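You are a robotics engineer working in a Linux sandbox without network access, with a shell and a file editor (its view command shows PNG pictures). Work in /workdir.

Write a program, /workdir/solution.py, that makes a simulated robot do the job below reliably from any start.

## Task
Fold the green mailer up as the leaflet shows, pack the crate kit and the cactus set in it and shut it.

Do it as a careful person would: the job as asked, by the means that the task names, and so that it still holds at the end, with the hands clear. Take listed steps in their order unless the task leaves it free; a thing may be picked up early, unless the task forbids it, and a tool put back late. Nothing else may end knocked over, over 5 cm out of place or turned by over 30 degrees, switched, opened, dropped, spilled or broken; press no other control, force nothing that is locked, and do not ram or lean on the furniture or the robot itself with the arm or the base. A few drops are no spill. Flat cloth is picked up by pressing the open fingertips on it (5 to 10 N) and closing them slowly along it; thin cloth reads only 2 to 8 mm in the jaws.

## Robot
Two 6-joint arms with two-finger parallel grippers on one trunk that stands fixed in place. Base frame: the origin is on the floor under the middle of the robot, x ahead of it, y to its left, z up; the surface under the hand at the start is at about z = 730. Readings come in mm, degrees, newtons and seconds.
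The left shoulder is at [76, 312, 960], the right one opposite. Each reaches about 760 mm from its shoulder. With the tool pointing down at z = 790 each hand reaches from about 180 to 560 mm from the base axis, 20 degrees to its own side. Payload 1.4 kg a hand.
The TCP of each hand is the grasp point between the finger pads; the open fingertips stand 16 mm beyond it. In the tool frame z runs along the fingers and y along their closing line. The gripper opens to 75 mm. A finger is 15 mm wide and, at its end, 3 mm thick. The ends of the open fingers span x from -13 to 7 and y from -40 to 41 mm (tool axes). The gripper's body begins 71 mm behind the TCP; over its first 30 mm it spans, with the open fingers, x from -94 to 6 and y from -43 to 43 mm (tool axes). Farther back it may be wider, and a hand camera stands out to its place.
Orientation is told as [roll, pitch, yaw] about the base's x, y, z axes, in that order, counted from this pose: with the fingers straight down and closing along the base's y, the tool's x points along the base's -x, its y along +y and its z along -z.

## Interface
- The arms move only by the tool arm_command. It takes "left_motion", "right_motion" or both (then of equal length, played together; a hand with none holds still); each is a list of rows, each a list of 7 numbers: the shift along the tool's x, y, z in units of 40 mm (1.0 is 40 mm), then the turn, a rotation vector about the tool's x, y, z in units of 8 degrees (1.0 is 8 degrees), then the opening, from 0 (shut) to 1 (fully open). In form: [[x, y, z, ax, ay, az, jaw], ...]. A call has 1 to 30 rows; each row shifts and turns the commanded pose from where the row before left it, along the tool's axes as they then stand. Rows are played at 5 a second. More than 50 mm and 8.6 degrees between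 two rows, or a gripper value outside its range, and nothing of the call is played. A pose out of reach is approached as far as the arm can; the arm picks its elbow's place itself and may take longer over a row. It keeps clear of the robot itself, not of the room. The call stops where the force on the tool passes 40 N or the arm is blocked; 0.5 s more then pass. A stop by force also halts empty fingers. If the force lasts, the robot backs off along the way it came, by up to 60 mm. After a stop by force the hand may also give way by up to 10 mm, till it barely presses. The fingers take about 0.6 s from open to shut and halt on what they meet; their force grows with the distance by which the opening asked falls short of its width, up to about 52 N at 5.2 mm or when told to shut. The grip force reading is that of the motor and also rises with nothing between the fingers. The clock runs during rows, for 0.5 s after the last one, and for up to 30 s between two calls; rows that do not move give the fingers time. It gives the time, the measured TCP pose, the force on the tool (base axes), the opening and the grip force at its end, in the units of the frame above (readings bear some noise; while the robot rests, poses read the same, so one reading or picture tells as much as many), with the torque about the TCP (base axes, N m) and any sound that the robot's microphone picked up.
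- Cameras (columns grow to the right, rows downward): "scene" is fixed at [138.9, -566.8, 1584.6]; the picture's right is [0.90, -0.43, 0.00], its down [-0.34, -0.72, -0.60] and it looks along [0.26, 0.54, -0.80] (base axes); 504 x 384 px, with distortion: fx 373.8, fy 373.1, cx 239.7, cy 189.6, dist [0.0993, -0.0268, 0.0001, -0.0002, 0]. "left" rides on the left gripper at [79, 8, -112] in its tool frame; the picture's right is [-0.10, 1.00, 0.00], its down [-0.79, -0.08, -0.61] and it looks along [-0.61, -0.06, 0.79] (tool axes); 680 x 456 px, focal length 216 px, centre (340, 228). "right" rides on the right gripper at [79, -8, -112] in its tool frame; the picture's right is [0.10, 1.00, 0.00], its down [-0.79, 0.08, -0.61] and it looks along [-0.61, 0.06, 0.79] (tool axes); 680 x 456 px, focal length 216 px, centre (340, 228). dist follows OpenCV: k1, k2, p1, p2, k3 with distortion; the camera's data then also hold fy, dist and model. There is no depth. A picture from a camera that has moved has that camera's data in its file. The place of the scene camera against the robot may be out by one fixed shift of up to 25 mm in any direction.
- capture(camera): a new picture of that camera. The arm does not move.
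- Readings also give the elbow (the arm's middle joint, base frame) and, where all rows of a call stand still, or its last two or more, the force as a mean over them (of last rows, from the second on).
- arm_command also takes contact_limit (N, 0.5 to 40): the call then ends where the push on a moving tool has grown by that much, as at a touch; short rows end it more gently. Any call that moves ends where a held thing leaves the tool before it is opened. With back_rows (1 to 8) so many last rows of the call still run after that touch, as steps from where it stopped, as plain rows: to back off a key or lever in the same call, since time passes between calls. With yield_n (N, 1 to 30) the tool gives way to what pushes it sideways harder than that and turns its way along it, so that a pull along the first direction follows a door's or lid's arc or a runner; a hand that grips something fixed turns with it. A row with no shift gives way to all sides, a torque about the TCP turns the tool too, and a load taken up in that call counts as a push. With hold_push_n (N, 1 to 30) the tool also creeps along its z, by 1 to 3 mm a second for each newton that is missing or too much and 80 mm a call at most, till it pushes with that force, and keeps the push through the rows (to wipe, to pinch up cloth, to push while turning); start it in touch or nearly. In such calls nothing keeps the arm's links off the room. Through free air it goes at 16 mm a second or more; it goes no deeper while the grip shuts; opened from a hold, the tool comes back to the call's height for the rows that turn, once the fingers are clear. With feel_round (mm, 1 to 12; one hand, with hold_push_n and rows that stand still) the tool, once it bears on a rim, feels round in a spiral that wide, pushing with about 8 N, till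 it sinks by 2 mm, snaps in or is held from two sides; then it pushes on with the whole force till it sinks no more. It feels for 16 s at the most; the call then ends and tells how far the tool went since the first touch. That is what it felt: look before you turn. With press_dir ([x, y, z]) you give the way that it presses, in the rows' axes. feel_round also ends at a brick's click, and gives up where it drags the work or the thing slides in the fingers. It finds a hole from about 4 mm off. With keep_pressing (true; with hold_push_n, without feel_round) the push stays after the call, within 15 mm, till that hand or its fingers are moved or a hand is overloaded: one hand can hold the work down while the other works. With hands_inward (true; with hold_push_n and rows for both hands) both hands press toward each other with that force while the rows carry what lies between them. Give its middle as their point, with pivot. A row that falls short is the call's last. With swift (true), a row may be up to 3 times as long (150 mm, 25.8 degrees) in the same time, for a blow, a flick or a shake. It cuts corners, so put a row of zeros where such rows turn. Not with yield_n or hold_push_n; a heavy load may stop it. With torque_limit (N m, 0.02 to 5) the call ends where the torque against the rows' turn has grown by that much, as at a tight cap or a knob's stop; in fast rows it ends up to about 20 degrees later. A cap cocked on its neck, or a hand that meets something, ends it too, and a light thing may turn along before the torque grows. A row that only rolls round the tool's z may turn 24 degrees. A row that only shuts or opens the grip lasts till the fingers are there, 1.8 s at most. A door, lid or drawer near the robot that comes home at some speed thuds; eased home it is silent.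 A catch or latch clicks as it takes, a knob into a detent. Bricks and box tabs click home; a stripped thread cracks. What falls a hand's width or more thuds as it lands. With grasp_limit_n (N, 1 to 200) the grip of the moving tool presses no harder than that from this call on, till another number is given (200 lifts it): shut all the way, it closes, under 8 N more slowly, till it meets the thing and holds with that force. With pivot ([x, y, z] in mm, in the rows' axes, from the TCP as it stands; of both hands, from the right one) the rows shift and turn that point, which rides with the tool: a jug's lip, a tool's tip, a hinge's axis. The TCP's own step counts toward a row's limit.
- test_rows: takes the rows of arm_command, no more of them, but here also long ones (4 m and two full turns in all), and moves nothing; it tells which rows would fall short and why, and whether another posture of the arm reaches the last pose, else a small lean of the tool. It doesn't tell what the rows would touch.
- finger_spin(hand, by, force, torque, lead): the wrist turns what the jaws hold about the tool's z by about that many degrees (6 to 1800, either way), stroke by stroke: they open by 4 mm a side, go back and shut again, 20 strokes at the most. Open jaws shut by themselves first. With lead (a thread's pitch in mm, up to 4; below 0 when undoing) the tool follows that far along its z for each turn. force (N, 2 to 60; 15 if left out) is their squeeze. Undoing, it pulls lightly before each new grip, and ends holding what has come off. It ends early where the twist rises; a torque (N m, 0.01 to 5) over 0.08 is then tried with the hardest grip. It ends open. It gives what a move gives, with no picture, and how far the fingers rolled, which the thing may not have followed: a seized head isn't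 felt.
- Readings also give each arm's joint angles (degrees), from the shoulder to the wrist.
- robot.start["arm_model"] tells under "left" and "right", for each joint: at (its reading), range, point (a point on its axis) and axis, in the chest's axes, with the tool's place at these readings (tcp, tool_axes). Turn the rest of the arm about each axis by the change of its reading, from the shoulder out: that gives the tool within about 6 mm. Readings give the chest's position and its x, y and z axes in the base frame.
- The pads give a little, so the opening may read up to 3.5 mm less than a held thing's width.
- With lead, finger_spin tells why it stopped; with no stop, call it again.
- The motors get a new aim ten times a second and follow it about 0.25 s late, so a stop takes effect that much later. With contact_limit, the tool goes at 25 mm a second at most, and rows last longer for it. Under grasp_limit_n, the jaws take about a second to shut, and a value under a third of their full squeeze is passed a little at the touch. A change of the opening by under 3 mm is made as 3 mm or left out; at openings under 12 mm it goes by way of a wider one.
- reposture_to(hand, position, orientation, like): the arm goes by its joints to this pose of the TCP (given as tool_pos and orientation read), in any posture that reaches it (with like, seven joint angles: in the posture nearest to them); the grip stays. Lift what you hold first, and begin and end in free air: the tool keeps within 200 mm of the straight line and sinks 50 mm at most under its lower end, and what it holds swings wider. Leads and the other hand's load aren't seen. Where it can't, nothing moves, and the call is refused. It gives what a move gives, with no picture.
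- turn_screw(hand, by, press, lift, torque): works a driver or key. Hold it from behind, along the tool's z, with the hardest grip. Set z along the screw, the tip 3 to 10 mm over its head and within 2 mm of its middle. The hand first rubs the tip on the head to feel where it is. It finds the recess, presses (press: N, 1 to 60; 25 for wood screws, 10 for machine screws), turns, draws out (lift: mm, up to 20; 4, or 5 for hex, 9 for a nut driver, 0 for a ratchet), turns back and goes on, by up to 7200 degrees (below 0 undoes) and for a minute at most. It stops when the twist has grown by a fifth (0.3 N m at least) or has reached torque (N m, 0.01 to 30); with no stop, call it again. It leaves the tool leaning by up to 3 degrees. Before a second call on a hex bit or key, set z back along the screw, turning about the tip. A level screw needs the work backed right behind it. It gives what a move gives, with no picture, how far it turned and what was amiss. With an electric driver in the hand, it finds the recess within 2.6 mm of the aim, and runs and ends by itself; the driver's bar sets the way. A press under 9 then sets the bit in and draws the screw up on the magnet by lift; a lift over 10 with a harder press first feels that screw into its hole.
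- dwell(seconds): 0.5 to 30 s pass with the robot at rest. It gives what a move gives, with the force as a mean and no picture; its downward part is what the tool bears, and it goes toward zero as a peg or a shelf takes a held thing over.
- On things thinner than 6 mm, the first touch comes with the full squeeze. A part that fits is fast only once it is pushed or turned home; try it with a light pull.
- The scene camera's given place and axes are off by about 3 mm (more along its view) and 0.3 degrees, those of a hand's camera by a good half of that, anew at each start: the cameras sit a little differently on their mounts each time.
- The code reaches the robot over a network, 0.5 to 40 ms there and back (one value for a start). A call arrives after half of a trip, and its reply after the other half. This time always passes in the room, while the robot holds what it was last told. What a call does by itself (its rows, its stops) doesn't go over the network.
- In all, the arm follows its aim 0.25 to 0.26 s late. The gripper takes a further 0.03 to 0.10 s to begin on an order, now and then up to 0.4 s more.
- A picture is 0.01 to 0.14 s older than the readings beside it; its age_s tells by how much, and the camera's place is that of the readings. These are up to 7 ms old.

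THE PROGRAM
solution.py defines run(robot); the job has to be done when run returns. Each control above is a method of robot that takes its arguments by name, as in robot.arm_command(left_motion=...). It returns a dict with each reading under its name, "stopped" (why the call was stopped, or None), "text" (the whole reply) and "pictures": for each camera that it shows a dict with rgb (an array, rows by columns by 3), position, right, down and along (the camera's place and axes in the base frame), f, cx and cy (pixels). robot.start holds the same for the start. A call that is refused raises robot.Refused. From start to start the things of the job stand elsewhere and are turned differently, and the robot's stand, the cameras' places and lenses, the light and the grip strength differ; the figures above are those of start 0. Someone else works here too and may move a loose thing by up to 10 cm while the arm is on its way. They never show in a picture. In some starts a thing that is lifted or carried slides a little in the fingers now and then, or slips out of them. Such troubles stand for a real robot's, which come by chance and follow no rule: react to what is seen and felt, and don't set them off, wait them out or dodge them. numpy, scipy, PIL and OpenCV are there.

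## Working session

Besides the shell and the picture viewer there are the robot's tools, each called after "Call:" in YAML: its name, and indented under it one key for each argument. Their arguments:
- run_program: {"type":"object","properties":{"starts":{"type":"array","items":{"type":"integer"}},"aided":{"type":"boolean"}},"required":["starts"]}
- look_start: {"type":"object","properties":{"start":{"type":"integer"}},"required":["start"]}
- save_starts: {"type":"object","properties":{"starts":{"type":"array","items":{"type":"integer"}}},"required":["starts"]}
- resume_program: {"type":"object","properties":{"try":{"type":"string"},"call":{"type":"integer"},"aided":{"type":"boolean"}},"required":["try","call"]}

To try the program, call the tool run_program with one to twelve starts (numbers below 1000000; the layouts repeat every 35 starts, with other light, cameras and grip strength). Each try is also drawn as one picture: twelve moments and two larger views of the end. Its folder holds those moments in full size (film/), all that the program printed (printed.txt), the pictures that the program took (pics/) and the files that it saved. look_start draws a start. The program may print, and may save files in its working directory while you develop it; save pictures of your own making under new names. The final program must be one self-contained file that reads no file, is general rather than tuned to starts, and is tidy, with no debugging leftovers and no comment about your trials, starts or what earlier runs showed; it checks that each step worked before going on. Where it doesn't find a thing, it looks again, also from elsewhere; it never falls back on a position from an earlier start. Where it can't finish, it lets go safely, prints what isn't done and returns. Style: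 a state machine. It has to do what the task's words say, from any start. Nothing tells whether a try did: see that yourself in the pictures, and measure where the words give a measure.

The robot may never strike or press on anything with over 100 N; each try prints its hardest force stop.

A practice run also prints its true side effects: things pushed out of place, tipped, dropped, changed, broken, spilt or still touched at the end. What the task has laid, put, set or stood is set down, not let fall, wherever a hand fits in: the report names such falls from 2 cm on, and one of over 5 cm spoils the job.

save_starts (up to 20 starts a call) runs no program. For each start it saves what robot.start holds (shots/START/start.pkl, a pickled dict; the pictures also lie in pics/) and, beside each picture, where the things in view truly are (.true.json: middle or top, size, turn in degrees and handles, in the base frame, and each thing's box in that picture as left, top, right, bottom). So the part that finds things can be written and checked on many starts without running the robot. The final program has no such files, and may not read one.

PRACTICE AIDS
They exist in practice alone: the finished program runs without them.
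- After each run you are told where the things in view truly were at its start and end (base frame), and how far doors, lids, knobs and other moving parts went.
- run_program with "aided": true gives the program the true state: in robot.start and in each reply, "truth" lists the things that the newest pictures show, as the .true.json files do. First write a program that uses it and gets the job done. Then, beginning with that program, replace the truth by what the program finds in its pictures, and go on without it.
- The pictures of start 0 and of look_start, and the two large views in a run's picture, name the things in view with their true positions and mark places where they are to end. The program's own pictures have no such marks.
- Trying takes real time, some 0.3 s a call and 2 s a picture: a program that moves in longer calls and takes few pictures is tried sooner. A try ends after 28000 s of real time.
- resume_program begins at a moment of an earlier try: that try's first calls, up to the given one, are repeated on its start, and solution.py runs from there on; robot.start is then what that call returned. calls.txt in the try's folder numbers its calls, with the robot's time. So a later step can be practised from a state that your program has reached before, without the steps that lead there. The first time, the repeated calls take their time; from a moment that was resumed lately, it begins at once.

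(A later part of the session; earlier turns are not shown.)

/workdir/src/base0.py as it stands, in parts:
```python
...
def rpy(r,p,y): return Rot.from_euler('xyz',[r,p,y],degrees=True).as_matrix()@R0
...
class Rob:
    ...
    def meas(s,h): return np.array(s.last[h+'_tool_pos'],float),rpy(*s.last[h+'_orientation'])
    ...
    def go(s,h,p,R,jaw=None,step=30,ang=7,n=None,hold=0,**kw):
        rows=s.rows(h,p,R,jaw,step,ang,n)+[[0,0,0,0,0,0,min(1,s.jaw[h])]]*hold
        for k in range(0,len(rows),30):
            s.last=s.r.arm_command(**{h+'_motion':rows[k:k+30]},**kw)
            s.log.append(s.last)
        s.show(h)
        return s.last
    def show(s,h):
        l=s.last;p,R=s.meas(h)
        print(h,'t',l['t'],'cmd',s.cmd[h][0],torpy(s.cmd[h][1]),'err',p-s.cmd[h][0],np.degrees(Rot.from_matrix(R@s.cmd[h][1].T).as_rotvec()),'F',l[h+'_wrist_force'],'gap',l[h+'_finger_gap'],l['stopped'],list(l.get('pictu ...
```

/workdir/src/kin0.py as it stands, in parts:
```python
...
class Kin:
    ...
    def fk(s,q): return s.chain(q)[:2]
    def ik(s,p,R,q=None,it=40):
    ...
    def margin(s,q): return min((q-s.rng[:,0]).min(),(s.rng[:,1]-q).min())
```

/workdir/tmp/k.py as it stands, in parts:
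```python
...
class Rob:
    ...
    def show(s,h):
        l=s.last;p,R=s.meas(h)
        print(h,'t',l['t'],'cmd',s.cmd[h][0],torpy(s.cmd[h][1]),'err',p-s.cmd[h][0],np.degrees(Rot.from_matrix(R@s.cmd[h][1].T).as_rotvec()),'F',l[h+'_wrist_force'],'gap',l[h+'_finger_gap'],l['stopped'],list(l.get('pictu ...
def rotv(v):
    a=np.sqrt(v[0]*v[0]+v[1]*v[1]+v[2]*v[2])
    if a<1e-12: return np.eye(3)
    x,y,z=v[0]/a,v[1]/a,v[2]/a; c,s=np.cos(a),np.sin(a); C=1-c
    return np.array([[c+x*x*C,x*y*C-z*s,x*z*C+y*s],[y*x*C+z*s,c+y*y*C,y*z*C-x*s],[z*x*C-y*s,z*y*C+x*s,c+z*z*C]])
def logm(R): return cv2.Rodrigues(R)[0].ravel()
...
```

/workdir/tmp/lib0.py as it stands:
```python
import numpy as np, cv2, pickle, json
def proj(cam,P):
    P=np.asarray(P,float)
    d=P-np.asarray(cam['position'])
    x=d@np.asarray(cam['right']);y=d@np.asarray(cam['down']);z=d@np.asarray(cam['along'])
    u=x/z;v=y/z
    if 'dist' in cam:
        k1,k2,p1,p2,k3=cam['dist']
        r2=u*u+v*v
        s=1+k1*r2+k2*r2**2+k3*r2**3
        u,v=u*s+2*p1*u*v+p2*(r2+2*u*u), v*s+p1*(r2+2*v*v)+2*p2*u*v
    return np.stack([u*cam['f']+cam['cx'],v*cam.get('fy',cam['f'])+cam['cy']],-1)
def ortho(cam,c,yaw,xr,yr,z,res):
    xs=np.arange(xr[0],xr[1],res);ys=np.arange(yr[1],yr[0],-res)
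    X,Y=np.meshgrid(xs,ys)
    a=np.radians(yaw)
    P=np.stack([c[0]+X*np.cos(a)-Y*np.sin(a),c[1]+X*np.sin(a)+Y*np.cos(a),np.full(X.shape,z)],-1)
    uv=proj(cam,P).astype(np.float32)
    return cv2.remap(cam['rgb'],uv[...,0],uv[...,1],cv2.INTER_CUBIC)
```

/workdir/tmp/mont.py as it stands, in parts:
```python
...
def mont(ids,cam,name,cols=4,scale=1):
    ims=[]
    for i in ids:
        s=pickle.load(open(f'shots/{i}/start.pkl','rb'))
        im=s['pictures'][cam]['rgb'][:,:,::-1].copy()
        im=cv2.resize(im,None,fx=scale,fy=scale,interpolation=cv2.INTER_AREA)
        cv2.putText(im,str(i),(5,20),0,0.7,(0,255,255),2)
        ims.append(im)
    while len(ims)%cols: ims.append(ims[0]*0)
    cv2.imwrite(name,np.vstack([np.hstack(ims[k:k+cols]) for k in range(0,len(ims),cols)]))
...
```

```bash
cd /workdir; python3 - <<'E'
import sys; sys.path.insert(0,'tmp')
from lib0 import *
ims=[]
for i in range(35):
    s=pickle.load(open(f'shots/{i}/start.pkl','rb'))
    o=ortho(s['pictures']['scene'],[0,0],-90,(-500,500),(0,1000),731,3.4)[:,:,::-1].copy()
    for y in(-300,300): cv2.circle(o,(int((500-y)/3.4),int(940/3.4)),3,(0,0,255),-1)
    cv2.circle(o,(int(500/3.4),int((1000-350)/3.4)),2,(255,255,0),-1)
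    cv2.putText(o,str(i),(5,20),0,0.7,(0,255,255),2)
    ims.append(o)
cv2.imwrite('tmp/a.png',np.vstack([np.hstack(ims[k:k+7]) for k in range(0,35,7)]))
E
```

```text
(no output)
```

View /workdir/tmp/a.png

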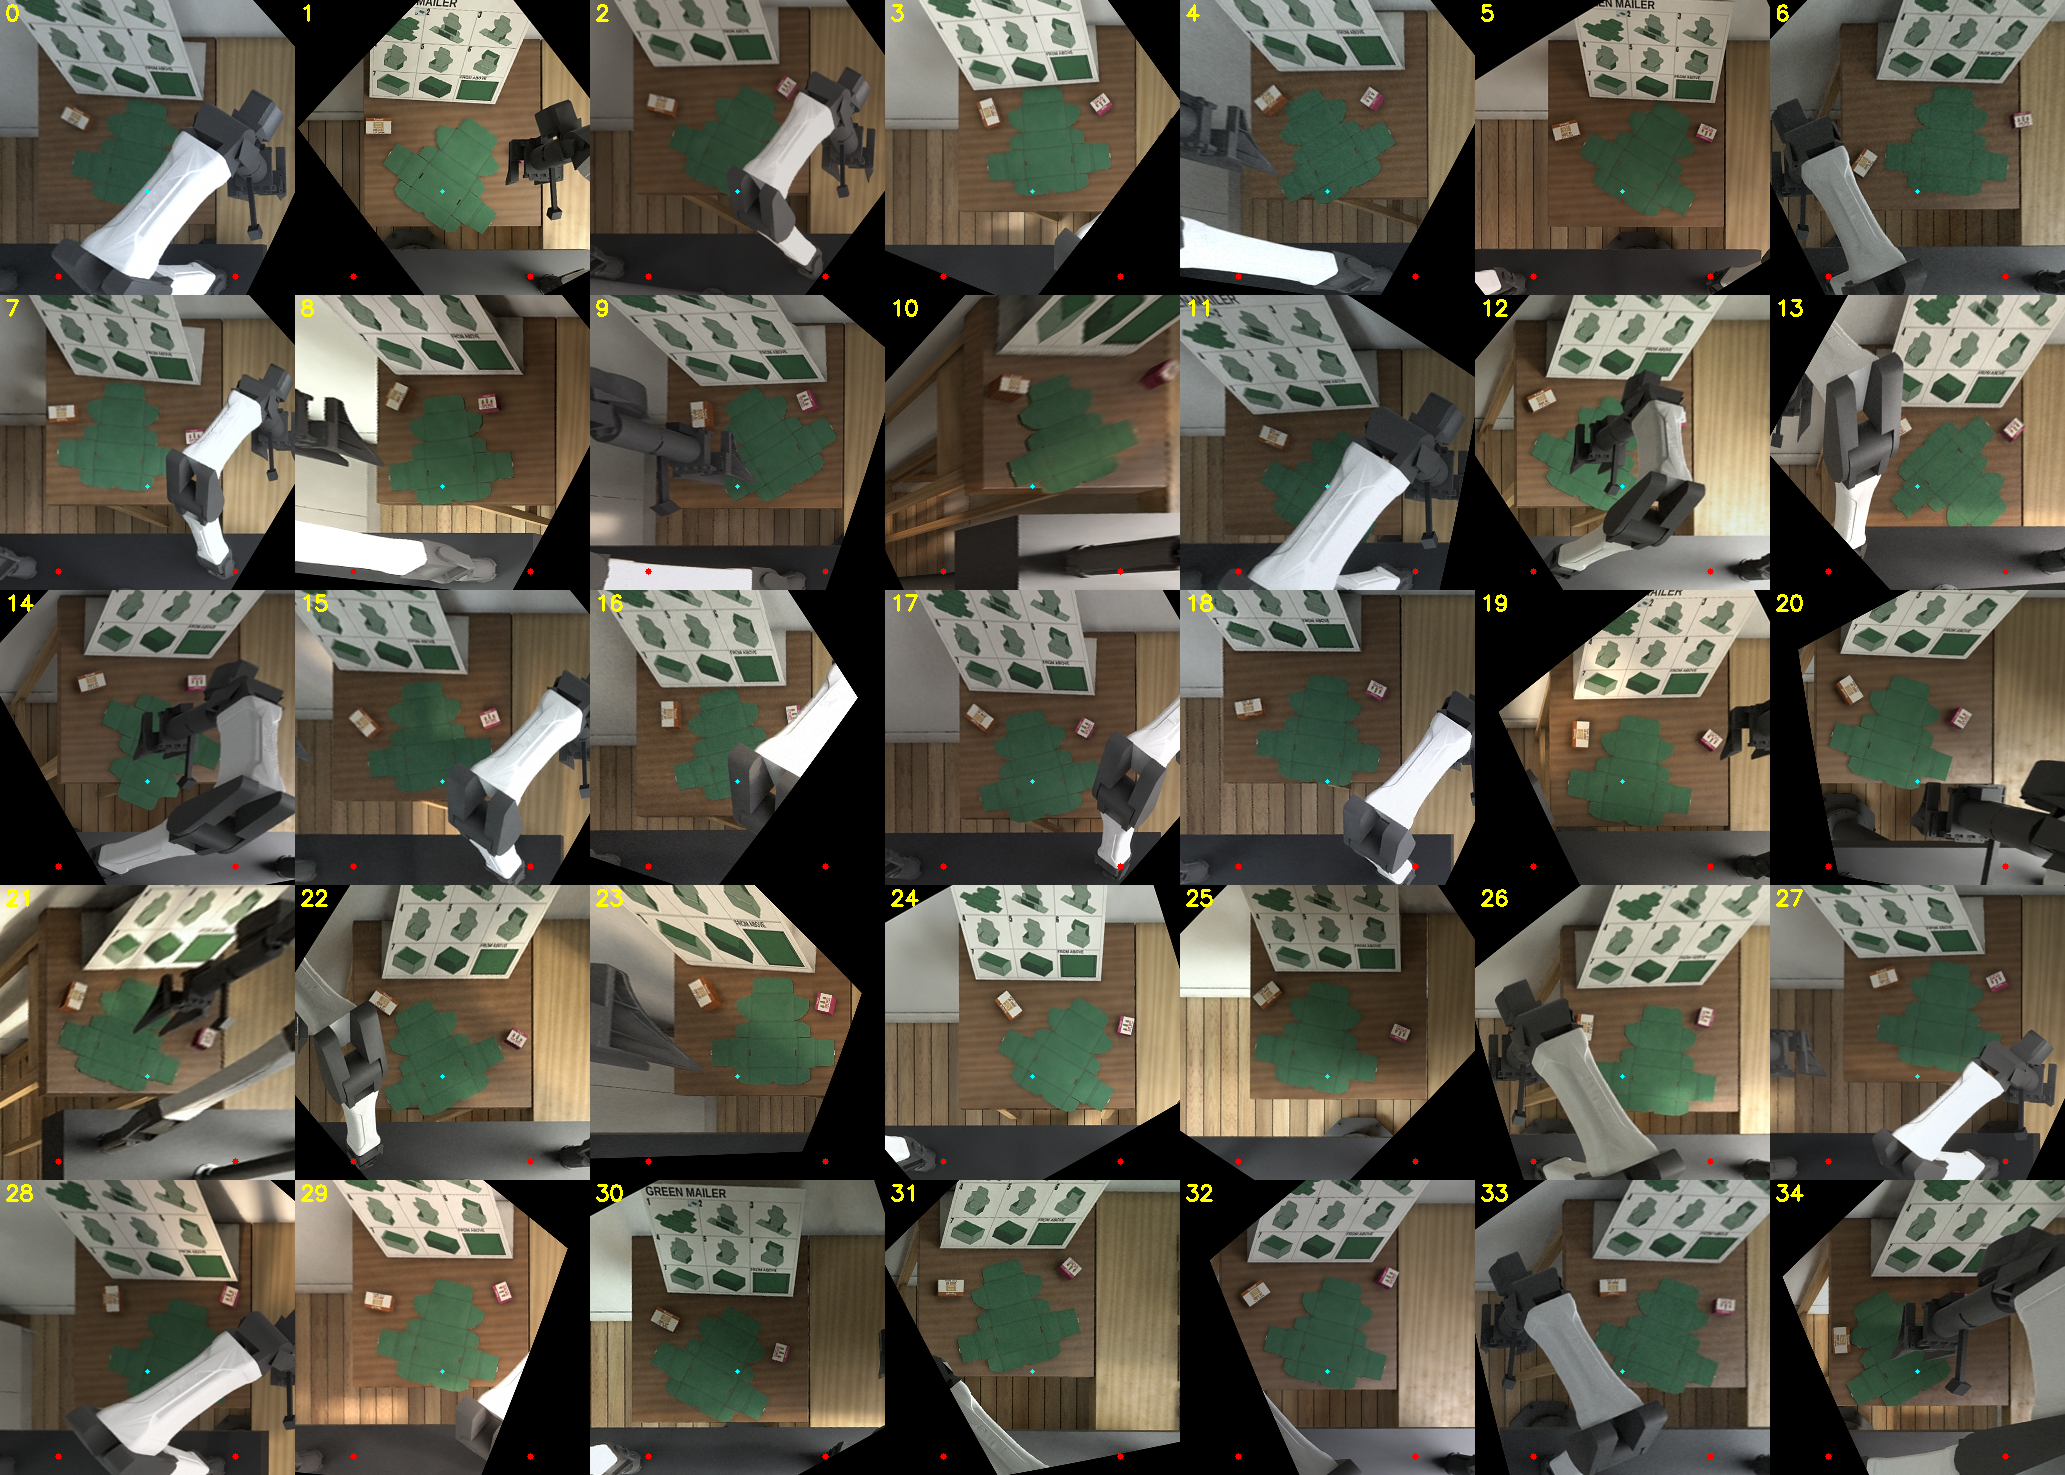

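```bash
cd /workdir; cat src/base0.py src/kin0.py > solution.py; cat >> solution.py <<'E'
def run(robot):
    b=Rob(robot); st=robot.start
    K={h:Kin(st,h) for h in('left','right')}
    T={t['name']:t for t in st['truth']}
    c=np.array(T['green mailer']['centre']); rng=np.random.default_rng(1)
    data=[]
    for h,sg in(('left',1),('right',-1)):
        home=np.array([280,sg*400,950.])
        if h=='left': b.go('right',[280,-400,950.],rpy(0,0,0))
        n=0
        while n<16:
            p=np.array([c[0]+rng.uniform(-90,100),c[1]+sg*rng.uniform(-100,180),rng.uniform(770,900)])
            az=np.degrees(np.arctan2(p[1]-sg*300,p[0]-60))
            R=Rot.from_euler('z',az,degrees=True).as_matrix()@Rot.from_euler('xy',[rng.uniform(-30,30),rng.uniform(-40,10)],degrees=True).as_matrix()@rpy(0,0,rng.uniform(-75,75))
            q,e=K[h].ik(p,R,[0,40,70,50,90,0])
            if e>0.5 or K[h].margin(q)<8: continue
            q0=np.array(b.last[h+'_joint angles'])[J]
            rows=[]
            m=int(np.abs(q-q0).max()/4)+2
            for k in range(1,m+1):
                pk,Rk=K[h].fk(q0+(q-q0)*k/m); pk[2]=max(pk[2],770)
                rows+=b.rows(h,pk,Rk,jaw=0)
            for k in range(0,len(rows),30): b.last=robot.arm_command(**{h+'_motion':rows[k:k+30]})
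            b.show(h)
            if any('reach' in k for k in b.last): print('REACH'); b.cmd[h]=b.meas(h)
            cp=robot.capture(camera=h)
            data.append(dict(h=h,read={k:v for k,v in b.last.items() if k!='truth'},cam=cp['pictures'][h],cmd=b.cmd[h],truth=cp['truth']))
            n+=1
        if h=='right':
            pickle.dump((st,data),open('cal.pkl','wb'))
            R=rpy(0,0,41)
            b.go(h,[c[0]-20,c[1]-50,800],R)
            for z in (770,760,755,752,749,746,743,740,737,734,730,725,725,725,730,735,740,745,750,755): b.go(h,[c[0]-20,c[1]-50,z],R)
            b.go(h,[c[0]-20,c[1]-50,800],R)
        else:
            b.go(h,b.cmd[h][0]+[0,0,60],b.cmd[h][1])
            b.go(h,home,rpy(0,0,0))
E
```

```text
(no output)
```

Call:
run_program:
  starts: [0,19]
  aided: true

```text
start 0: the program ran to its end; ended at 139 s after 89 calls; force stops 0; side effects: none; picture: runs/004_start0/film.png
truly, at the start (base frame, mm): green mailer middle [398.0, 28.0, 731.0], turned -102.0 degrees; crate kit middle [585.0, 206.0, 738.0], turned -118.0 degrees; green mailer inside top [402.0, 27.0, 733.0], turned -102.0 degrees; cactus set middle [526.0, -179.0, 738.0], turned -158.0 degrees; stair tread middle [271.0, -570.0, 772.0], turned -180.0 degrees; stair tread middle [368.0, -570.0, 772.0], turned -180.0 degrees; newel post middle [470.0, -542.0, 769.0], turned 180.0 degrees; glazed roof panel middle [118.0, -560.0, 738.0], turned 180.0 degrees; stair tread middle [271.0, -662.0, 772.0], turned -180.0 degrees; stair tread middle [368.0, -662.0, 772.0], turned -180.0 degrees; pole sleeve middle [520.0, -542.0, 763.0], turned 180.0 degrees; green mailer left inner wall middle [434.0, 200.0, 731.0], turned to -0.0 degrees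 (shut 90.0, open 0.0); tiled stair base middle [520.0, -675.0, 839.0], turned 180.0 degrees; green mailer right inner wall middle [363.0, -145.0, 731.0], turned to -0.0 degrees (shut 90.0, open 0.0); green mailer left wall top middle [428.0, 169.0, 731.0], turned to -0.0 degrees (shut 90.0, open 0.0); green mailer right wall top middle [369.0, -114.0, 731.0], turned to -0.0 degrees (shut 90.0, open 0.0)
truly, at the end (base frame, mm): green mailer middle [398.0, 28.0, 731.0], turned -102.0 degrees; crate kit middle [585.0, 206.0, 738.0], turned -118.0 degrees; cactus set middle [526.0, -179.0, 738.0], turned -158.0 degrees; green mailer right outer wall middle [376.0, -83.0, 732.0], turned to 0.0 degrees (shut 90.0, open 0.0); green mailer right front ear middle [303.0, -56.0, 732.0], turned to 0.0 degrees (shut 90.0, open 0.0); green mailer front wall middle [323.0, 43.0, 732.0], turned to 0.0 degrees (shut 90.0, open 0.0); green mailer right wall top middle [369.0, -114.0, 732.0], turned to -0.0 degrees (shut 90.0, open 0.0); green mailer right back ear middle [452.0, -87.0, 732.0], turned to 0.0 degrees (shut 90.0, open 0.0); green mailer back wall middle [474.0, 12.0, 732.0], turned to 0.0 degrees (shut 90.0, open 0.0); green mailer right inner wall middle [363.0, -145.0, 732.0], turned to -0.0 degrees (shut 90.0, open 0.0); green mailer left front ear middle [345.0, 142.0, 732.0], turned to 0.0 degrees (shut 90.0, open 0.0); green mailer left outer wall middle [421.0, 138.0, 732.0], turned to 0.0 degrees (shut 90.0, open 0.0); green mailer right lid wing middle [530.0, -95.0, 732.0], turned to 0.0 degrees (shut 90.0, open 0.0); green mailer lid middle [549.0, -4.0, 732.0], turned to -0.0 degrees (shut 90.0, open 0.0); green mailer left back ear middle [493.0, 111.0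, 732.0], turned to -0.0 degrees (shut 90.0, open 0.0); green mailer left wall top middle [428.0, 169.0, 732.0], turned to -0.0 degrees (shut 90.0, open 0.0)
truly, parts that move: green mailer left inner wall turns from 90 (shut) to 0 (open) degrees: -0 at the start, -0 to -0 on the way, -0 at the end; green mailer right inner wall turns from 90 (shut) to 0 (open) degrees: -0 at the start, -0 to -0 on the way, -0 at the end; green mailer left wall top turns from 90 (shut) to 0 (open) degrees: -0 at the start, -0 to -0 on the way, -0 at the end; green mailer right wall top turns from 90 (shut) to 0 (open) degrees: -0 at the start, -0 to -0 on the way, -0 at the end; green mailer right outer wall turns from 90 (shut) to 0 (open) degrees: -0 at the start, -0 to -0 on the way, 0 at the end; green mailer right front ear turns from 90 (shut) to 0 (open) degrees: -0 at the start, -0 to -0 on the way, 0 at the end; green mailer left outer wall turns from 90 (shut) to 0 (open) degrees: -0 at the start, -0 to -0 on the way, 0 at the end; green mailer left front ear turns from 90 (shut) to 0 (open) degrees: -0 at the start, -0 to -0 on the way, 0 at the end
 err [1.  2.6 7.8] [ 0.4 -0.7  0.6] F [0.0, 0.2, 1.4] gap 0.0 None []
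right t 125.1 cmd [378. -22. 760.] [ 0.  0. 41.] err [2.  2.6 6.4] [ 0.3 -0.8  0.4] F [1.2, 1.4, 0.5] gap 0.0 None []
right t 125.8 cmd [378. -22. 755.] [ 0.  0. 41.] err [1.8 2.8 8.9] [ 0.4 -0.9  0.5] F [-0.4, 0.4, 0.5] gap 0.0 None []
right t 126.5 cmd [378. -22. 752.] [ 0.  0. 41.] err [1.3 3.  8.5] [ 0.3 -0.8  0.4] F [-0.2, 0.3, 0.8] gap 0.0 None []
right t 127.2 cmd [378. -22. 749.] [ 0.  0. 41.] err [0.9 3.  7.4] [ 0.3 -0.7  0.4] F [-0.3, -1.0, -0.5] gap 0.0 None []
right t 127.9 cmd [378. -22. 746.] [ 0.  0. 41.] err [1.4 3.2 7.4] [ 0.4 -0.7  0.4] F [-0.9, 0.0, 0.7] gap 0.0 None []
right t 128.7 cmd [378. -22. 743.] [ 0.  0. 41.] err [1.8 3.4 7.7] [ 0.5 -0.9  0.3] F [-0.3, 1.0, 0.9] gap 0.0 None []
right t 129.4 cmd [378. -22. 740.] [ 0.  0. 41.] err [ 1.8  3.4 10.5] [ 0.5 -0.9  0.3] F [-1.5, -0.2, 2.8] gap 0.0 None []
right t 130.1 cmd [378. -22. 737.] [ 0.  0. 41.] err [ 1.8  3.5 13.4] [ 0.5 -0.9  0.3] F [-1.1, -1.1, 3.8] gap 0.0 None []
right t 130.8 cmd [378. -22. 734.] [ 0.  0. 41.] err [ 1.6  3.7 16.3] [ 0.5 -0.9  0.3] F [-1.4, -1.5, 6.2] gap 0.0 None []
right t 131.5 cmd [378. -22. 730.] [ 0.  0. 41.] err [ 1.8  3.3 20.2] [ 0.4 -0.8  0.3] F [-3.5, -2.1, 6.5] gap 0.0 None []
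right t 132.2 cmd [378. -22. 725.] [ 0.  0. 41.] err [ 1.6  3.5 25.1] [ 0.4 -0.8  0.3] F [-3.8, -2.2, 10.0] gap 0.0 None []
right t 133.0 cmd [378. -22. 725.] [ 0.  0. 41.] err [ 1.6  3.5 25.2] [ 0.4 -0.7  0.3] F [-1.6, -2.7, 8.9] gap 0.0 None []
right t 133.7 cmd [378. -22. 725.] [ 0.  0. 41.] err [ 1.6  3.5 25.2] [ 0.4 -0.7  0.3] F [-2.6, -1.5, 8.5] gap 0.0 None []
right t 134.4 cmd [378. -22. 730.] [ 0.  0. 41.] err [ 1.8  3.3 20.4] [ 0.4 -0.7  0.3] F [-0.4, -0.5, 7.6] gap 0.0 None []
right t 135.1 cmd [378. -22. 735.] [ 0.  0. 41.] err [ 1.8  3.3 15.5] [ 0.4 -0.7  0.3] F [-1.7, -0.8, 5.7] gap 0.0 None []
right t 135.8 cmd [378. -22. 740.] [ 0.  0. 41.] err [ 1.9  3.5 10.9] [ 0.4 -0.8  0.3] F [-0.5, 0.1, 3.6] gap 0.0 None []
right t 136.6 cmd [378. -22. 745.] [ 0.  0. 41.] err [2.  3.3 6.2] [ 0.4 -0.8  0.3] F [-0.2, 0.9, 2.0] gap 0.0 None []
right t 137.3 cmd [378. -22. 750.] [ 0.  0. 41.] err [0.8 2.1 1.4] [ 0.1 -0.4  0.3] F [-1.9, -1.1, 0.4] gap 0.0 None []
right t 138.0 cmd [378. -22. 755.] [ 0.  0. 41.] err [-1.3  0.4 -2.6] [-0.3  0.1  0.3] F [-1.4, -0.5, -0.6] gap 0.0 None []
right t 138.9 cmd [378. -22. 800.] [ 0.  0. 41.] err [-2.3 -1.6 -6.7] [-0.6  0.4  0.3] F [0.7, 1.1, -1.2] gap 0.0 None []

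start 19: the program ran to its end; ended at 137 s after 89 calls; force stops 0; side effects: none; picture: runs/004_start19/film.png
truly, at the start (base frame, mm): green mailer middle [299.0, -12.0, 731.0], turned -99.0 degrees; crate kit middle [488.0, 153.0, 738.0], turned -3.0 degrees; green mailer inside top [303.0, -13.0, 733.0], turned -99.0 degrees; cactus set middle [467.0, -278.0, 738.0], turned 51.0 degrees; green mailer right back ear middle [358.0, -124.0, 731.0], turned to 0.0 degrees (shut 90.0, open 0.0); green mailer right inner wall middle [270.0, -186.0, 731.0], turned to -0.0 degrees (shut 90.0, open 0.0); green mailer right wall top middle [275.0, -155.0, 731.0], turned to -0.0 degrees (shut 90.0, open 0.0); green mailer right outer wall middle [281.0, -123.0, 731.0], turned to -0.0 degrees (shut 90.0, open 0.0); green mailer right lid wing middle [435.0, -129.0, 731.0], turned to 0.0 degrees (shut 90.0, open 0.0); green mailer right front ear middle [208.0, -100.0, 731.0], turned to -0.0 degrees (shut 90.0, open 0.0); green mailer back wall middle [376.0, -25.0, 731.0], turned to -0.0 degrees (shut 90.0, open 0.0); green mailer lid middle [451.0, -38.0, 731.0], turned to -0.0 degrees (shut 90.0, open 0.0); green mailer tuck flap middle [522.0, -49.0, 731.0], turned to -0.0 degrees (shut 90.0, open 0.0); green mailer front wall middle [223.0, 0.0, 731.0], turned to 0.0 degrees (shut 90.0, open 0.0); green mailer left back ear middle [391.0, 75.0, 731.0], turned to 0.0 degrees (shut 90.0, open 0.0); green mailer left lid wing middle [466.0, 54.0, 731.0], turned to 0.0 degrees (shut 90.0, open 0.0)
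truly, at the end (base frame, mm): green mailer middle [299.0, -12.0, 732.0], turned -99.0 degrees; crate kit middle [488.0, 153.0, 738.0], turned -3.0 degrees; green mailer inside top [303.0, -13.0, 733.0], turned -99.0 degrees; cactus set middle [467.0, -278.0, 738.0], turned 51.0 degrees; green mailer right outer wall middle [281.0, -123.0, 732.0], turned to 0.0 degrees (shut 90.0, open 0.0); green mailer right front ear middle [208.0, -100.0, 732.0], turned to 0.0 degrees (shut 90.0, open 0.0); green mailer right wall top middle [275.0, -155.0, 732.0], turned to -0.0 degrees (shut 90.0, open 0.0); green mailer right back ear middle [358.0, -124.0, 732.0], turned to 0.0 degrees (shut 90.0, open 0.0); green mailer front wall middle [223.0, 0.0, 732.0], turned to 0.0 degrees (shut 90.0, open 0.0); green mailer back wall middle [376.0, -25.0, 732.0], turned to 0.0 degrees (shut 90.0, open 0.0); green mailer right inner wall middle [270.0, -186.0, 732.0], turned to -0.0 degrees (shut 90.0, open 0.0); green mailer right lid wing middle [435.0, -129.0, 732.0], turned to 0.0 degrees (shut 90.0, open 0.0); green mailer lid middle [451.0, -38.0, 732.0], turned to -0.0 degrees (shut 90.0, open 0.0); green mailer left outer wall middle [318.0, 99.0, 732.0], turned to -0.0 degrees (shut 90.0, open 0.0); green mailer left front ear middle [241.0, 100.0, 732.0], turned to -0.0 degrees (shut 90.0, open 0.0); green mailer left back ear middle [391.0, 75.0, 732.0], turned to -0.0 degrees (shut 90.0, open 0.0)
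truly, parts that move: green mailer right back ear turns from 90 (shut) to 0 (open) degrees: 0 at the start, 0 to 0 on the way, 0 at the end; green mailer right inner wall turns from 90 (shut) to 0 (open) degrees: -0 at the start, -0 to -0 on the way, -0 at the end; green mailer right wall top turns from 90 (shut) to 0 (open) degrees: -0 at the start, -0 to -0 on the way, -0 at the end; green mailer right outer wall turns from 90 (shut) to 0 (open) degrees: -0 at the start, -0 to -0 on the way, 0 at the end; green mailer right lid wing turns from 90 (shut) to 0 (open) degrees: 0 at the start, 0 to 0 on the way, 0 at the end; green mailer right front ear turns from 90 (shut) to 0 (open) degrees: -0 at the start, -0 to -0 on the way, 0 at the end; green mailer back wall turns from 90 (shut) to 0 (open) degrees: -0 at the start, -0 to -0 on the way, 0 at the end; green mailer lid turns from 90 (shut) to 0 (open) degrees: -0 at the start, -0 to -0 on the way, -0 at the end
 41.] err [ 2.8 -1.   4.3] [-0.4 -1.1 -0.2] F [1.4, 0.7, 0.3] gap 0.0 None []
right t 123.4 cmd [279. -62. 760.] [ 0.  0. 41.] err [ 3.2 -0.2  5.6] [-0.2 -1.2 -0.2] F [1.3, 1.1, 0.5] gap 0.0 None []
right t 124.1 cmd [279. -62. 755.] [ 0.  0. 41.] err [2.6 0.2 5.4] [-0.2 -1.1 -0.1] F [0.3, 0.0, 0.4] gap 0.0 None []
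right t 124.8 cmd [279. -62. 752.] [ 0.  0. 41.] err [2.9 0.2 5.9] [-0.2 -1.2 -0.1] F [0.3, 0.8, 0.1] gap 0.0 None []
right t 125.5 cmd [279. -62. 749.] [ 0.  0. 41.] err [2.7 0.4 5.2] [-0.2 -1.2 -0.1] F [-0.1, 0.0, -0.3] gap 0.0 None []
right t 126.2 cmd [279. -62. 746.] [ 0.  0. 41.] err [2.1 0.3 4.9] [-0.3 -1.  -0. ] F [1.8, 0.2, -0.1] gap 0.0 None []
right t 126.9 cmd [279. -62. 743.] [ 0.  0. 41.] err [2.5 0.9 6.5] [-0.2 -1.2 -0.1] F [0.8, -0.4, 1.6] gap 0.0 None []
right t 127.6 cmd [279. -62. 740.] [ 0.  0. 41.] err [2.7 0.8 9.2] [-0.2 -1.2 -0.1] F [-0.2, -0.4, 4.1] gap 0.0 None []
right t 128.3 cmd [279. -62. 737.] [ 0.  0. 41.] err [ 2.7  0.8 12. ] [-0.2 -1.2 -0.1] F [-0.5, -0.5, 6.1] gap 0.0 None []
right t 129.0 cmd [279. -62. 734.] [ 0.  0. 41.] err [ 2.9  0.9 15. ] [-0.2 -1.2 -0.1] F [-1.2, -0.5, 8.6] gap 0.0 None []
right t 129.8 cmd [279. -62. 730.] [ 0.  0. 41.] err [ 2.8  1.  18.7] [-0.2 -1.2 -0.1] F [-1.7, -1.6, 10.7] gap 0.0 None []
right t 130.4 cmd [279. -62. 725.] [ 0.  0. 41.] err [ 2.6  1.  23.7] [-0.2 -1.1 -0. ] F [-0.8, -1.8, 14.2] gap 0.0 None []
right t 131.2 cmd [279. -62. 725.] [ 0.  0. 41.] err [ 2.8  0.9 23.7] [-0.3 -1.  -0.1] F [-0.5, -1.3, 14.0] gap 0.0 None []
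right t 131.9 cmd [279. -62. 725.] [ 0.  0. 41.] err [ 2.8  0.9 23.7] [-0.3 -1.  -0.1] F [-1.0, -1.4, 12.6] gap 0.0 None []
right t 132.6 cmd [279. -62. 730.] [ 0.  0. 41.] err [ 3.1  0.6 19.1] [-0.2 -1.1 -0.1] F [1.0, -0.2, 10.3] gap 0.0 None []
right t 133.3 cmd [279. -62. 735.] [ 0.  0. 41.] err [ 2.9  1.3 14. ] [-0.2 -1.1 -0. ] F [0.7, 0.6, 7.8] gap 0.0 None []
right t 134.0 cmd [279. -62. 740.] [ 0.  0. 41.] err [3.2 1.1 9.4] [-0.2 -1.1 -0.1] F [-0.1, -0.7, 5.3] gap 0.0 None []
right t 134.7 cmd [279. -62. 745.] [ 0.  0. 41.] err [3.  0.7 4.9] [-0.2 -1.1 -0.1] F [1.4, 2.6, 2.6] gap 0.0 None []
right t 135.4 cmd [279. -62. 750.] [ 0.  0. 41.] err [2.5 0.5 0.3] [-0.4 -1.  -0. ] F [0.7, 1.7, 0.8] gap 0.0 None []
right t 136.1 cmd [279. -62. 755.] [ 0.  0. 41.] err [ 0.6 -1.6 -2.3] [-0.8 -0.6  0. ] F [1.5, 2.9, -1.9] gap 0.0 None []
right t 137.0 cmd [279. -62. 800.] [ 0.  0. 41.] err [-2.9 -5.6 -4.3] [-1.4 -0.   0.1] F [0.6, -0.5, -1.3] gap 0.0 None []
```

```bash
cd /workdir; python3 - <<'E'
import sys,glob; sys.path.insert(0,'tmp')
from lib0 import *
from collections import defaultdict
np.set_printoptions(precision=2,suppress=True)
D=defaultdict(list)
sets=[json.load(open(f))['things'] for f in glob.glob('shots/*/pics/000_scene.true.json')]
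for r in ('004_start0','004_start19'):
    st,data=pickle.load(open(f'runs/{r}/cal.pkl','rb')); 
    al={}
    for d in data:
        for t in d['truth']: al[t['name']]=t
    sets.append(list(al.values()))
for th in sets:
    T={t['name']:t for t in th}
    if 'green mailer' not in T: continue
    c=np.array(T['green mailer']['centre']);a=np.radians(T['green mailer']['yaw'])
    if 'green mailer left inner wall' in T and 'green mailer right inner wall' in T:
        d=np.array(T['green mailer right inner wall']['handles'][0])-T['green mailer left inner wall']['handles'][0]; a=np.arctan2(d[1],d[0])
    R=np.array([[np.cos(a),-np.sin(a),0],[np.sin(a),np.cos(a),0],[0,0,1]])
    for n,t in T.items():
        if 'pivot' in t:
            D[n].append(np.r_[(np.array(t['pivot'])-c)@R,(np.array(t['centre'])-c)@R,np.array(t['axis'])@R,(np.array(t.get('handles',[c])[0])-c)@R])
for n in sorted(D):
    m=np.mean(D[n],0);print(n[13:],len(D[n]),'piv',m[:3],'cen',m[3:6],'ax',m[6:9],'h',m[9:])
E
```

```text
back wall 12 piv [ 0.12 48.74  0.  ] cen [ 0.22 77.85  0.  ] ax [1. 0. 0.] h [0. 0. 0.]
front wall 14 piv [  0.21 -48.47   0.  ] cen [  0.25 -76.87   0.  ] ax [-1. -0.  0.] h [0. 0. 0.]
left back ear 15 piv [-79.83  78.32   0.  ] cen [-100.82   76.23    0.  ] ax [-0.  1.  0.] h [-116.24   72.51    0.  ]
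left front ear 22 piv [-79.77 -78.17   0.  ] cen [-100.94  -75.82    0.  ] ax [-0.  1.  0.] h [-116.17  -72.12    0.  ]
left inner wall 27 piv [-148.13    0.14    0.  ] cen [-176.28   -0.      0.  ] ax [-0.  1.  0.] h [-197.15    0.01    0.  ]
left lid wing 9 piv [-71.52 152.19   0.  ] cen [-92.5  153.67   0.  ] ax [-0.  1.  0.] h [-112.53  163.07    0.  ]
left outer wall 15 piv [-83.04   0.11   0.  ] cen [-112.39    0.09    0.  ] ax [-0.  1.  0.] h [0. 0. 0.]
left wall top 25 piv [-141.2     0.08    0.  ] cen [-144.7     0.15    0.  ] ax [-0.  1.  0.] h [0. 0. 0.]
lid 7 piv [  0.59 106.68   0.  ] cen [  0.65 153.9    0.  ] ax [ 1. -0.  0.] h [0. 0. 0.]
right back ear 11 piv [80.3  78.19  0.  ] cen [101.11  75.98   0.  ] ax [-0. -1.  0.] h [116.82  71.87   0.  ]
right front ear 18 piv [ 79.99 -78.13   0.  ] cen [101.13 -75.93   0.  ] ax [-0. -1.  0.] h [116.54 -72.21   0.  ]
right inner wall 31 piv [148.09  -0.19   0.  ] cen [176.42  -0.07   0.  ] ax [-0. -1.  0.] h [197.31  -0.24   0.  ]
right lid wing 8 piv [ 72.57 151.58   0.  ] cen [ 93.61 153.18   0.  ] ax [-0. -1.  0.] h [113.81 162.49   0.  ]
right outer wall 14 piv [83.56 -0.07  0.  ] cen [112.66  -0.07   0.  ] ax [ 0. -1.  0.] h [0. 0. 0.]
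right wall top 21 piv [141.38  -0.1    0.  ] cen [144.85  -0.1    0.  ] ax [-0. -1.  0.] h [0. 0. 0.]
tuck flap 7 piv [  0.55 200.35   0.  ] cen [  0.65 225.95   0.  ] ax [ 1. -0.  0.] h [  0.82 243.49   0.  ]
```

```bash
cd /workdir; cat > tmp/fit0.py <<'E'
import sys; sys.path.insert(0,'tmp')
from k import *
from lib0 import proj
from scipy.optimize import least_squares
half=[(12,-105),(80,-105),(103,-102),(124,-86),(124,-53),None,(128,-48.5),(141,-48.5),None,(148,-43.5),(204.5,-43.5),(204.5,-12),None,(204.5,12),(204.5,43.5),(148,43.5),None,(141,48.5),(128,48.5),None,(124,53),(124,86),(103,102),(85,104),None,(120,160),(120,180),(74,195),None,(67.5,203),(67.5,238),None,(55,251.5),(0,251.5)]
def outline(half,step=4):
    P=[];N=[]
    for a,b in zip(half[:-1],half[1:]):
        if a is None or b is None: continue
        a=np.array(a,float);b=np.array(b,float);L=np.linalg.norm(b-a);d=(b-a)/L
        n=max(1,int(L/step))
        for t in (np.arange(n)+.5)/n:
            for s in(1,-1):
                P.append((a+(b-a)*t)*[s,1]);N.append(np.array([d[1],-d[0]])*[s,1])
    return np.c_[P,np.zeros(len(P))],np.c_[N,np.zeros(len(P))]
def green(rgb):
    f=rgb.astype(np.float32); return (f[...,1]-f[...,0])/(f.sum(-1)+20)
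def camT(c): return np.array([c['right'],c['down'],c['along']]).T,np.array(c['position'])
def mk(c,R,p): return dict(c,position=p,right=R[:,0],down=R[:,1],along=R[:,2])
def fit(c,R,p,P,N):
    G=cv2.GaussianBlur(green(c['rgb']),(0,0),0.7)
    for rad in (30,30,20,14,8,5,3,3):
        Q=P.copy(); Q[:,2]=np.where(((p-P)*N).sum(1)>0,0,3)
        cc=mk(c,R,p);uv=proj(cc,Q);T=np.c_[-N[:,1],N[:,0],N[:,2]]
        t=proj(cc,Q+T)-uv;n=np.c_[t[:,1],-t[:,0]];n/=np.linalg.norm(n,axis=1)[:,None]
        n*=np.sign(((proj(cc,Q+N)-uv)*n).sum(1))[:,None]
        s=np.arange(-rad-3,rad+3.01,0.5)
        S=(uv[:,None]+s[None,:,None]*n[:,None]).astype(np.float32)
        g=cv2.remap(G,S[...,0],S[...,1],cv2.INTER_LINEAR,borderValue=0)
        a=g[:,:-12];bb=g[:,12:]
        sc=np.where((a>0.09)&(bb<-0.04),g[:,4:-8]-g[:,8:-4],0)
        k=sc.argmax(1);ok=(sc.max(1)>0.04)&((Q-p)@R[:,2]>20)
        k=np.clip(k,1,sc.shape[1]-2);i=np.arange(len(k));d=g[:,4:-8]-g[:,8:-4]
        off=s[k+6]+0.5*np.clip(0.5*(d[i,k-1]-d[i,k+1])/(d[i,k-1]-2*d[i,k]+d[i,k+1]-1e-9),-1,1)
        tg=uv+off[:,None]*n
        f=lambda x:((proj(mk(c,rotv(x[3:]/200)@R,p+x[:3]),Q[ok])-tg[ok])*n[ok]).sum(1)
        r=least_squares(lambda x:np.r_[f(x),x*0.02],np.zeros(6),loss='cauchy',f_scale=max(.7,rad/5))
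        R=rotv(r.x[3:]/200)@R;p=p+r.x[:3]
    return R,p,ok.sum(),np.median(np.abs(f(r.x*0+r.x*0)))
def load(run):
    st,data=pickle.load(open(f'runs/{run}/cal.pkl','rb'))
    T={t['name']:t for t in st['truth']}
    return st,data,T
if __name__=='__main__':
  P,N=outline(half)
  acc=[];out={}
  for run,c0,yaw in (('004_start0',[398,28,730],-101.7),('004_start19',[299,-12,730],-99.4)):
    st,data,T=load(run)
    Rb=rotv([0,0,np.radians(yaw)]);c0=np.array(c0)
    for d in data:
        R,p=camT(d['cam']);Ri=Rb.T@R;pi=Rb.T@(p-c0)
        R2,p2,n,res=fit(d['cam'],Ri,pi,P,N)
        d['fit']=(R2,p2,n,res)
        tp=Rb.T@(np.array(d['read'][d['h']+'_tool_pos'])-c0);tp2=R2@Ri.T@(tp-pi)+p2
        print(d['h'],n,round(res,2),Rb@(tp2-tp),np.degrees(Rb@logm(R2@Ri.T)))
        if n>80 and res<1:
            xs=np.arange(-220,220,.25);ys=np.arange(265,-120,-.25);X,Y=np.meshgrid(xs,ys)
            Q=np.stack([X,Y,X*0+3],-1);uv=proj(mk(d['cam'],R2,p2),Q).astype(np.float32)
            o=cv2.remap(d['cam']['rgb'],uv[...,0],uv[...,1],cv2.INTER_CUBIC).astype(np.float32)
            w=(np.abs(green(o))>0.035).astype(np.float32);w=cv2.morphologyEx(w,cv2.MORPH_CLOSE,np.ones((15,15)));w=cv2.erode(w,np.ones((15,15)))
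            D=np.linalg.norm(Q-p2,axis=-1);w*=((Q-p2)@R2[:,2]>20)*(150/D)**6
            if not acc: acc=[0,0]
            acc[0]=acc[0]+o*w[...,None];acc[1]=acc[1]+w
    out[run]=(st,data)
  pickle.dump(out,open('tmp/fits.pkl','wb'))
  im=acc[0]/(acc[1][...,None]+1e-9)
  cv2.imwrite('tmp/avg.png',np.clip(im[:,:,::-1]*1.8,0,255))
E
python3 tmp/fit0.py
```

```text
left 128 0.34 [-0.4  7.3 -0.8] [ 1.9  1.6 -0.3]
left 161 0.37 [ 0.6  6.9 -6.1] [ 1.6  1.4 -0.2]
left 222 0.55 [ 2.5  7.6 -4.9] [ 2.2  1.2 -0.3]
left 131 0.46 [ 0.1  1.2 -4.8] [ 1.1  2.7 -0.2]
left 184 0.63 [ 0.1 10.9 -4.1] [ 2.1  1.  -0.8]
left 178 0.48 [ 1.2  4.2 -1.3] [ 1.7  1.3 -0.5]
left 184 0.5 [ 0.6  8.7 -3.5] [ 2.1  1.1 -0.2]
left 167 0.36 [-1.7  4.4 -6.9] [ 2.1  1.4 -0.4]
left 236 0.43 [ 2.8  9.  -4.1] [ 2.5  1.1 -0.2]
left 176 0.59 [-0.9  3.3 -2.4] [ 1.5  1.  -0.6]
left 135 0.4 [-0.2  4.4 -1.6] [ 0.8  1.5 -0.3]
left 103 0.3 [ 2.9 11.6 -6.7] [ 1.7  1.3 -0.3]
left 80 0.3 [ 1.1  8.6 -7.2] [ 1.7  1.4 -0.6]
left 181 0.43 [ 3.3  9.4 -1. ] [ 2.   1.3 -0.2]
left 163 0.28 [-0.4  8.  -4.2] [ 0.9  1.4 -0.1]
left 81 0.28 [-2.9  5.4 -5.3] [ 1.7  0.2 -0.4]
right 164 0.52 [-3.6  4.7  2.4] [ 0.5 -2.9  1.4]
right 128 0.31 [-5.8  3.9  3.2] [ 0.7 -1.8  1.9]
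right 222 0.35 [-5.   4.8  2.9] [ 0.6 -3.3  1.4]
right 124 0.41 [-3.6  4.1  6.1] [-0.1 -3.4  1.3]
right 164 0.39 [-1.6  3.4  2.6] [ 0.3 -3.6  1.5]
right 141 0.24 [-5.1  2.2  4.7] [ 0.5 -3.6  0.8]
right 134 0.29 [-2.9  3.8  2.3] [ 1.  -3.   1.4]
right 190 0.59 [-7.7  7.3  2.4] [ 0.4 -2.4  1.6]
right 222 0.42 [-0.7  6.3 -1.3] [ 1.2 -2.8  2. ]
right 193 0.5 [ 1.9  6.1 -3.1] [ 1.3 -2.7  1.4]
right 151 0.42 [-5.2  3.9  5.2] [ 0.2 -3.8  1.1]
right 203 0.39 [-0.7  4.   3.3] [ 0.8 -2.7  1.5]
right 145 0.49 [-2.6  7.2 -2.2] [ 1.1 -1.2  1.6]
right 120 0.53 [-4.1 10.1  0.7] [ 0.1 -2.5  1.6]
right 203 0.3 [-1.9  3.9  0.3] [ 1.1 -3.6  1.7]
right 111 0.2 [-8.3  6.  -2.9] [ 1.8 -3.   1. ]
left 114 0.21 [-2.3 -2.3  1.3] [-1.5 -1.4  0.7]
left 135 0.31 [-1.5 -3.5 -2. ] [ 0.  -1.7  1.7]
left 181 0.29 [-1.1 -1.3  2.5] [-1.4 -1.2  0.9]
left 211 0.48 [ 1.6 -1.8 -2. ] [-0.1 -0.9  1.3]
left 139 0.48 [-1.1  3.2  2.1] [-1.1 -1.3  0.6]
left 172 0.44 [-3.3 -0.9 -1.9] [-1.2 -1.3  1. ]
left 174 0.48 [ 1.3 -1.8 -1.9] [-0.1 -0.7  1.1]
left 169 0.47 [-2.2 -2.5 -1. ] [-0.7 -1.2  1.3]
left 141 0.23 [-6.2 -3.4  4. ] [-0.9 -1.3  1.1]
left 168 0.27 [-7.5 -4.6  0.8] [-1.3 -1.   0.9]
left 147 0.53 [-1.6 -1.1 -1.7] [ 0.1 -1.7  0.9]
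left 185 0.35 [-1.4 -2.6 -0.8] [-0.9 -1.6  1.4]
left 104 0.36 [-1.9 -0.9 -1.7] [-1.2 -0.9  1. ]
left 90 0.26 [-1.8 -2.1 -1.6] [-0.5 -0.9  0.9]
left 209 0.49 [-1.8 -4.1 -2.1] [-1.1 -0.9  1.4]
left 185 0.32 [-3.  -2.8 -0.1] [-1.5 -1.4  1.2]
right 127 0.45 [ 0.9 -6.2 -2.3] [-2.4 -1.3 -0.2]
right 167 0.46 [ 4.8 -6.1 -2.9] [-2.4 -0.5  1.2]
right 164 0.44 [-0.3 -3.5 -5.1] [-1.7 -0.6  0.6]
right 143 0.37 [  7.3 -10.5  -3.8] [-2.3 -1.4  0.3]
right 213 0.42 [-1.9 -4.  -2.7] [-1.9 -0.3  0.3]
right 128 0.46 [-0.6 -4.2 -3.5] [-2.7 -0.6 -0.1]
right 177 0.47 [-0.8 -2.4 -2.9] [-2.1 -0.1  0.6]
right 152 0.28 [-0.4 -6.1 -5.3] [-2.1 -0.4 -0.7]
right 121 0.33 [ 4.7 -8.5 -6.3] [-2.2 -1.   0.1]
right 186 0.61 [ 1.1 -5.4 -1.9] [-2.2 -0.9  0.7]
right 222 0.43 [ 2.5 -4.6 -4.8] [-1.6 -0.5  0.9]
right 195 0.57 [ 6.1 -6.3 -2.3] [-2.  -1.3  0.7]
right 164 0.36 [-0.9 -2.4 -5.6] [-2.2 -0.1 -0.2]
right 218 0.48 [ 2.6 -7.4 -3.3] [-2.  -0.5  0. ]
right 144 0.54 [  5.3 -10.9  -4.5] [-1.3 -1.9  1.1]
right 125 0.43 [-0.9  0.5  0.3] [-2.8 -0.3  0.7][ WARN:0@18.163] global loadsave.cpp:1063 imwrite_ Unsupported depth image for selected encoder is fallbacked to CV_8U.
```

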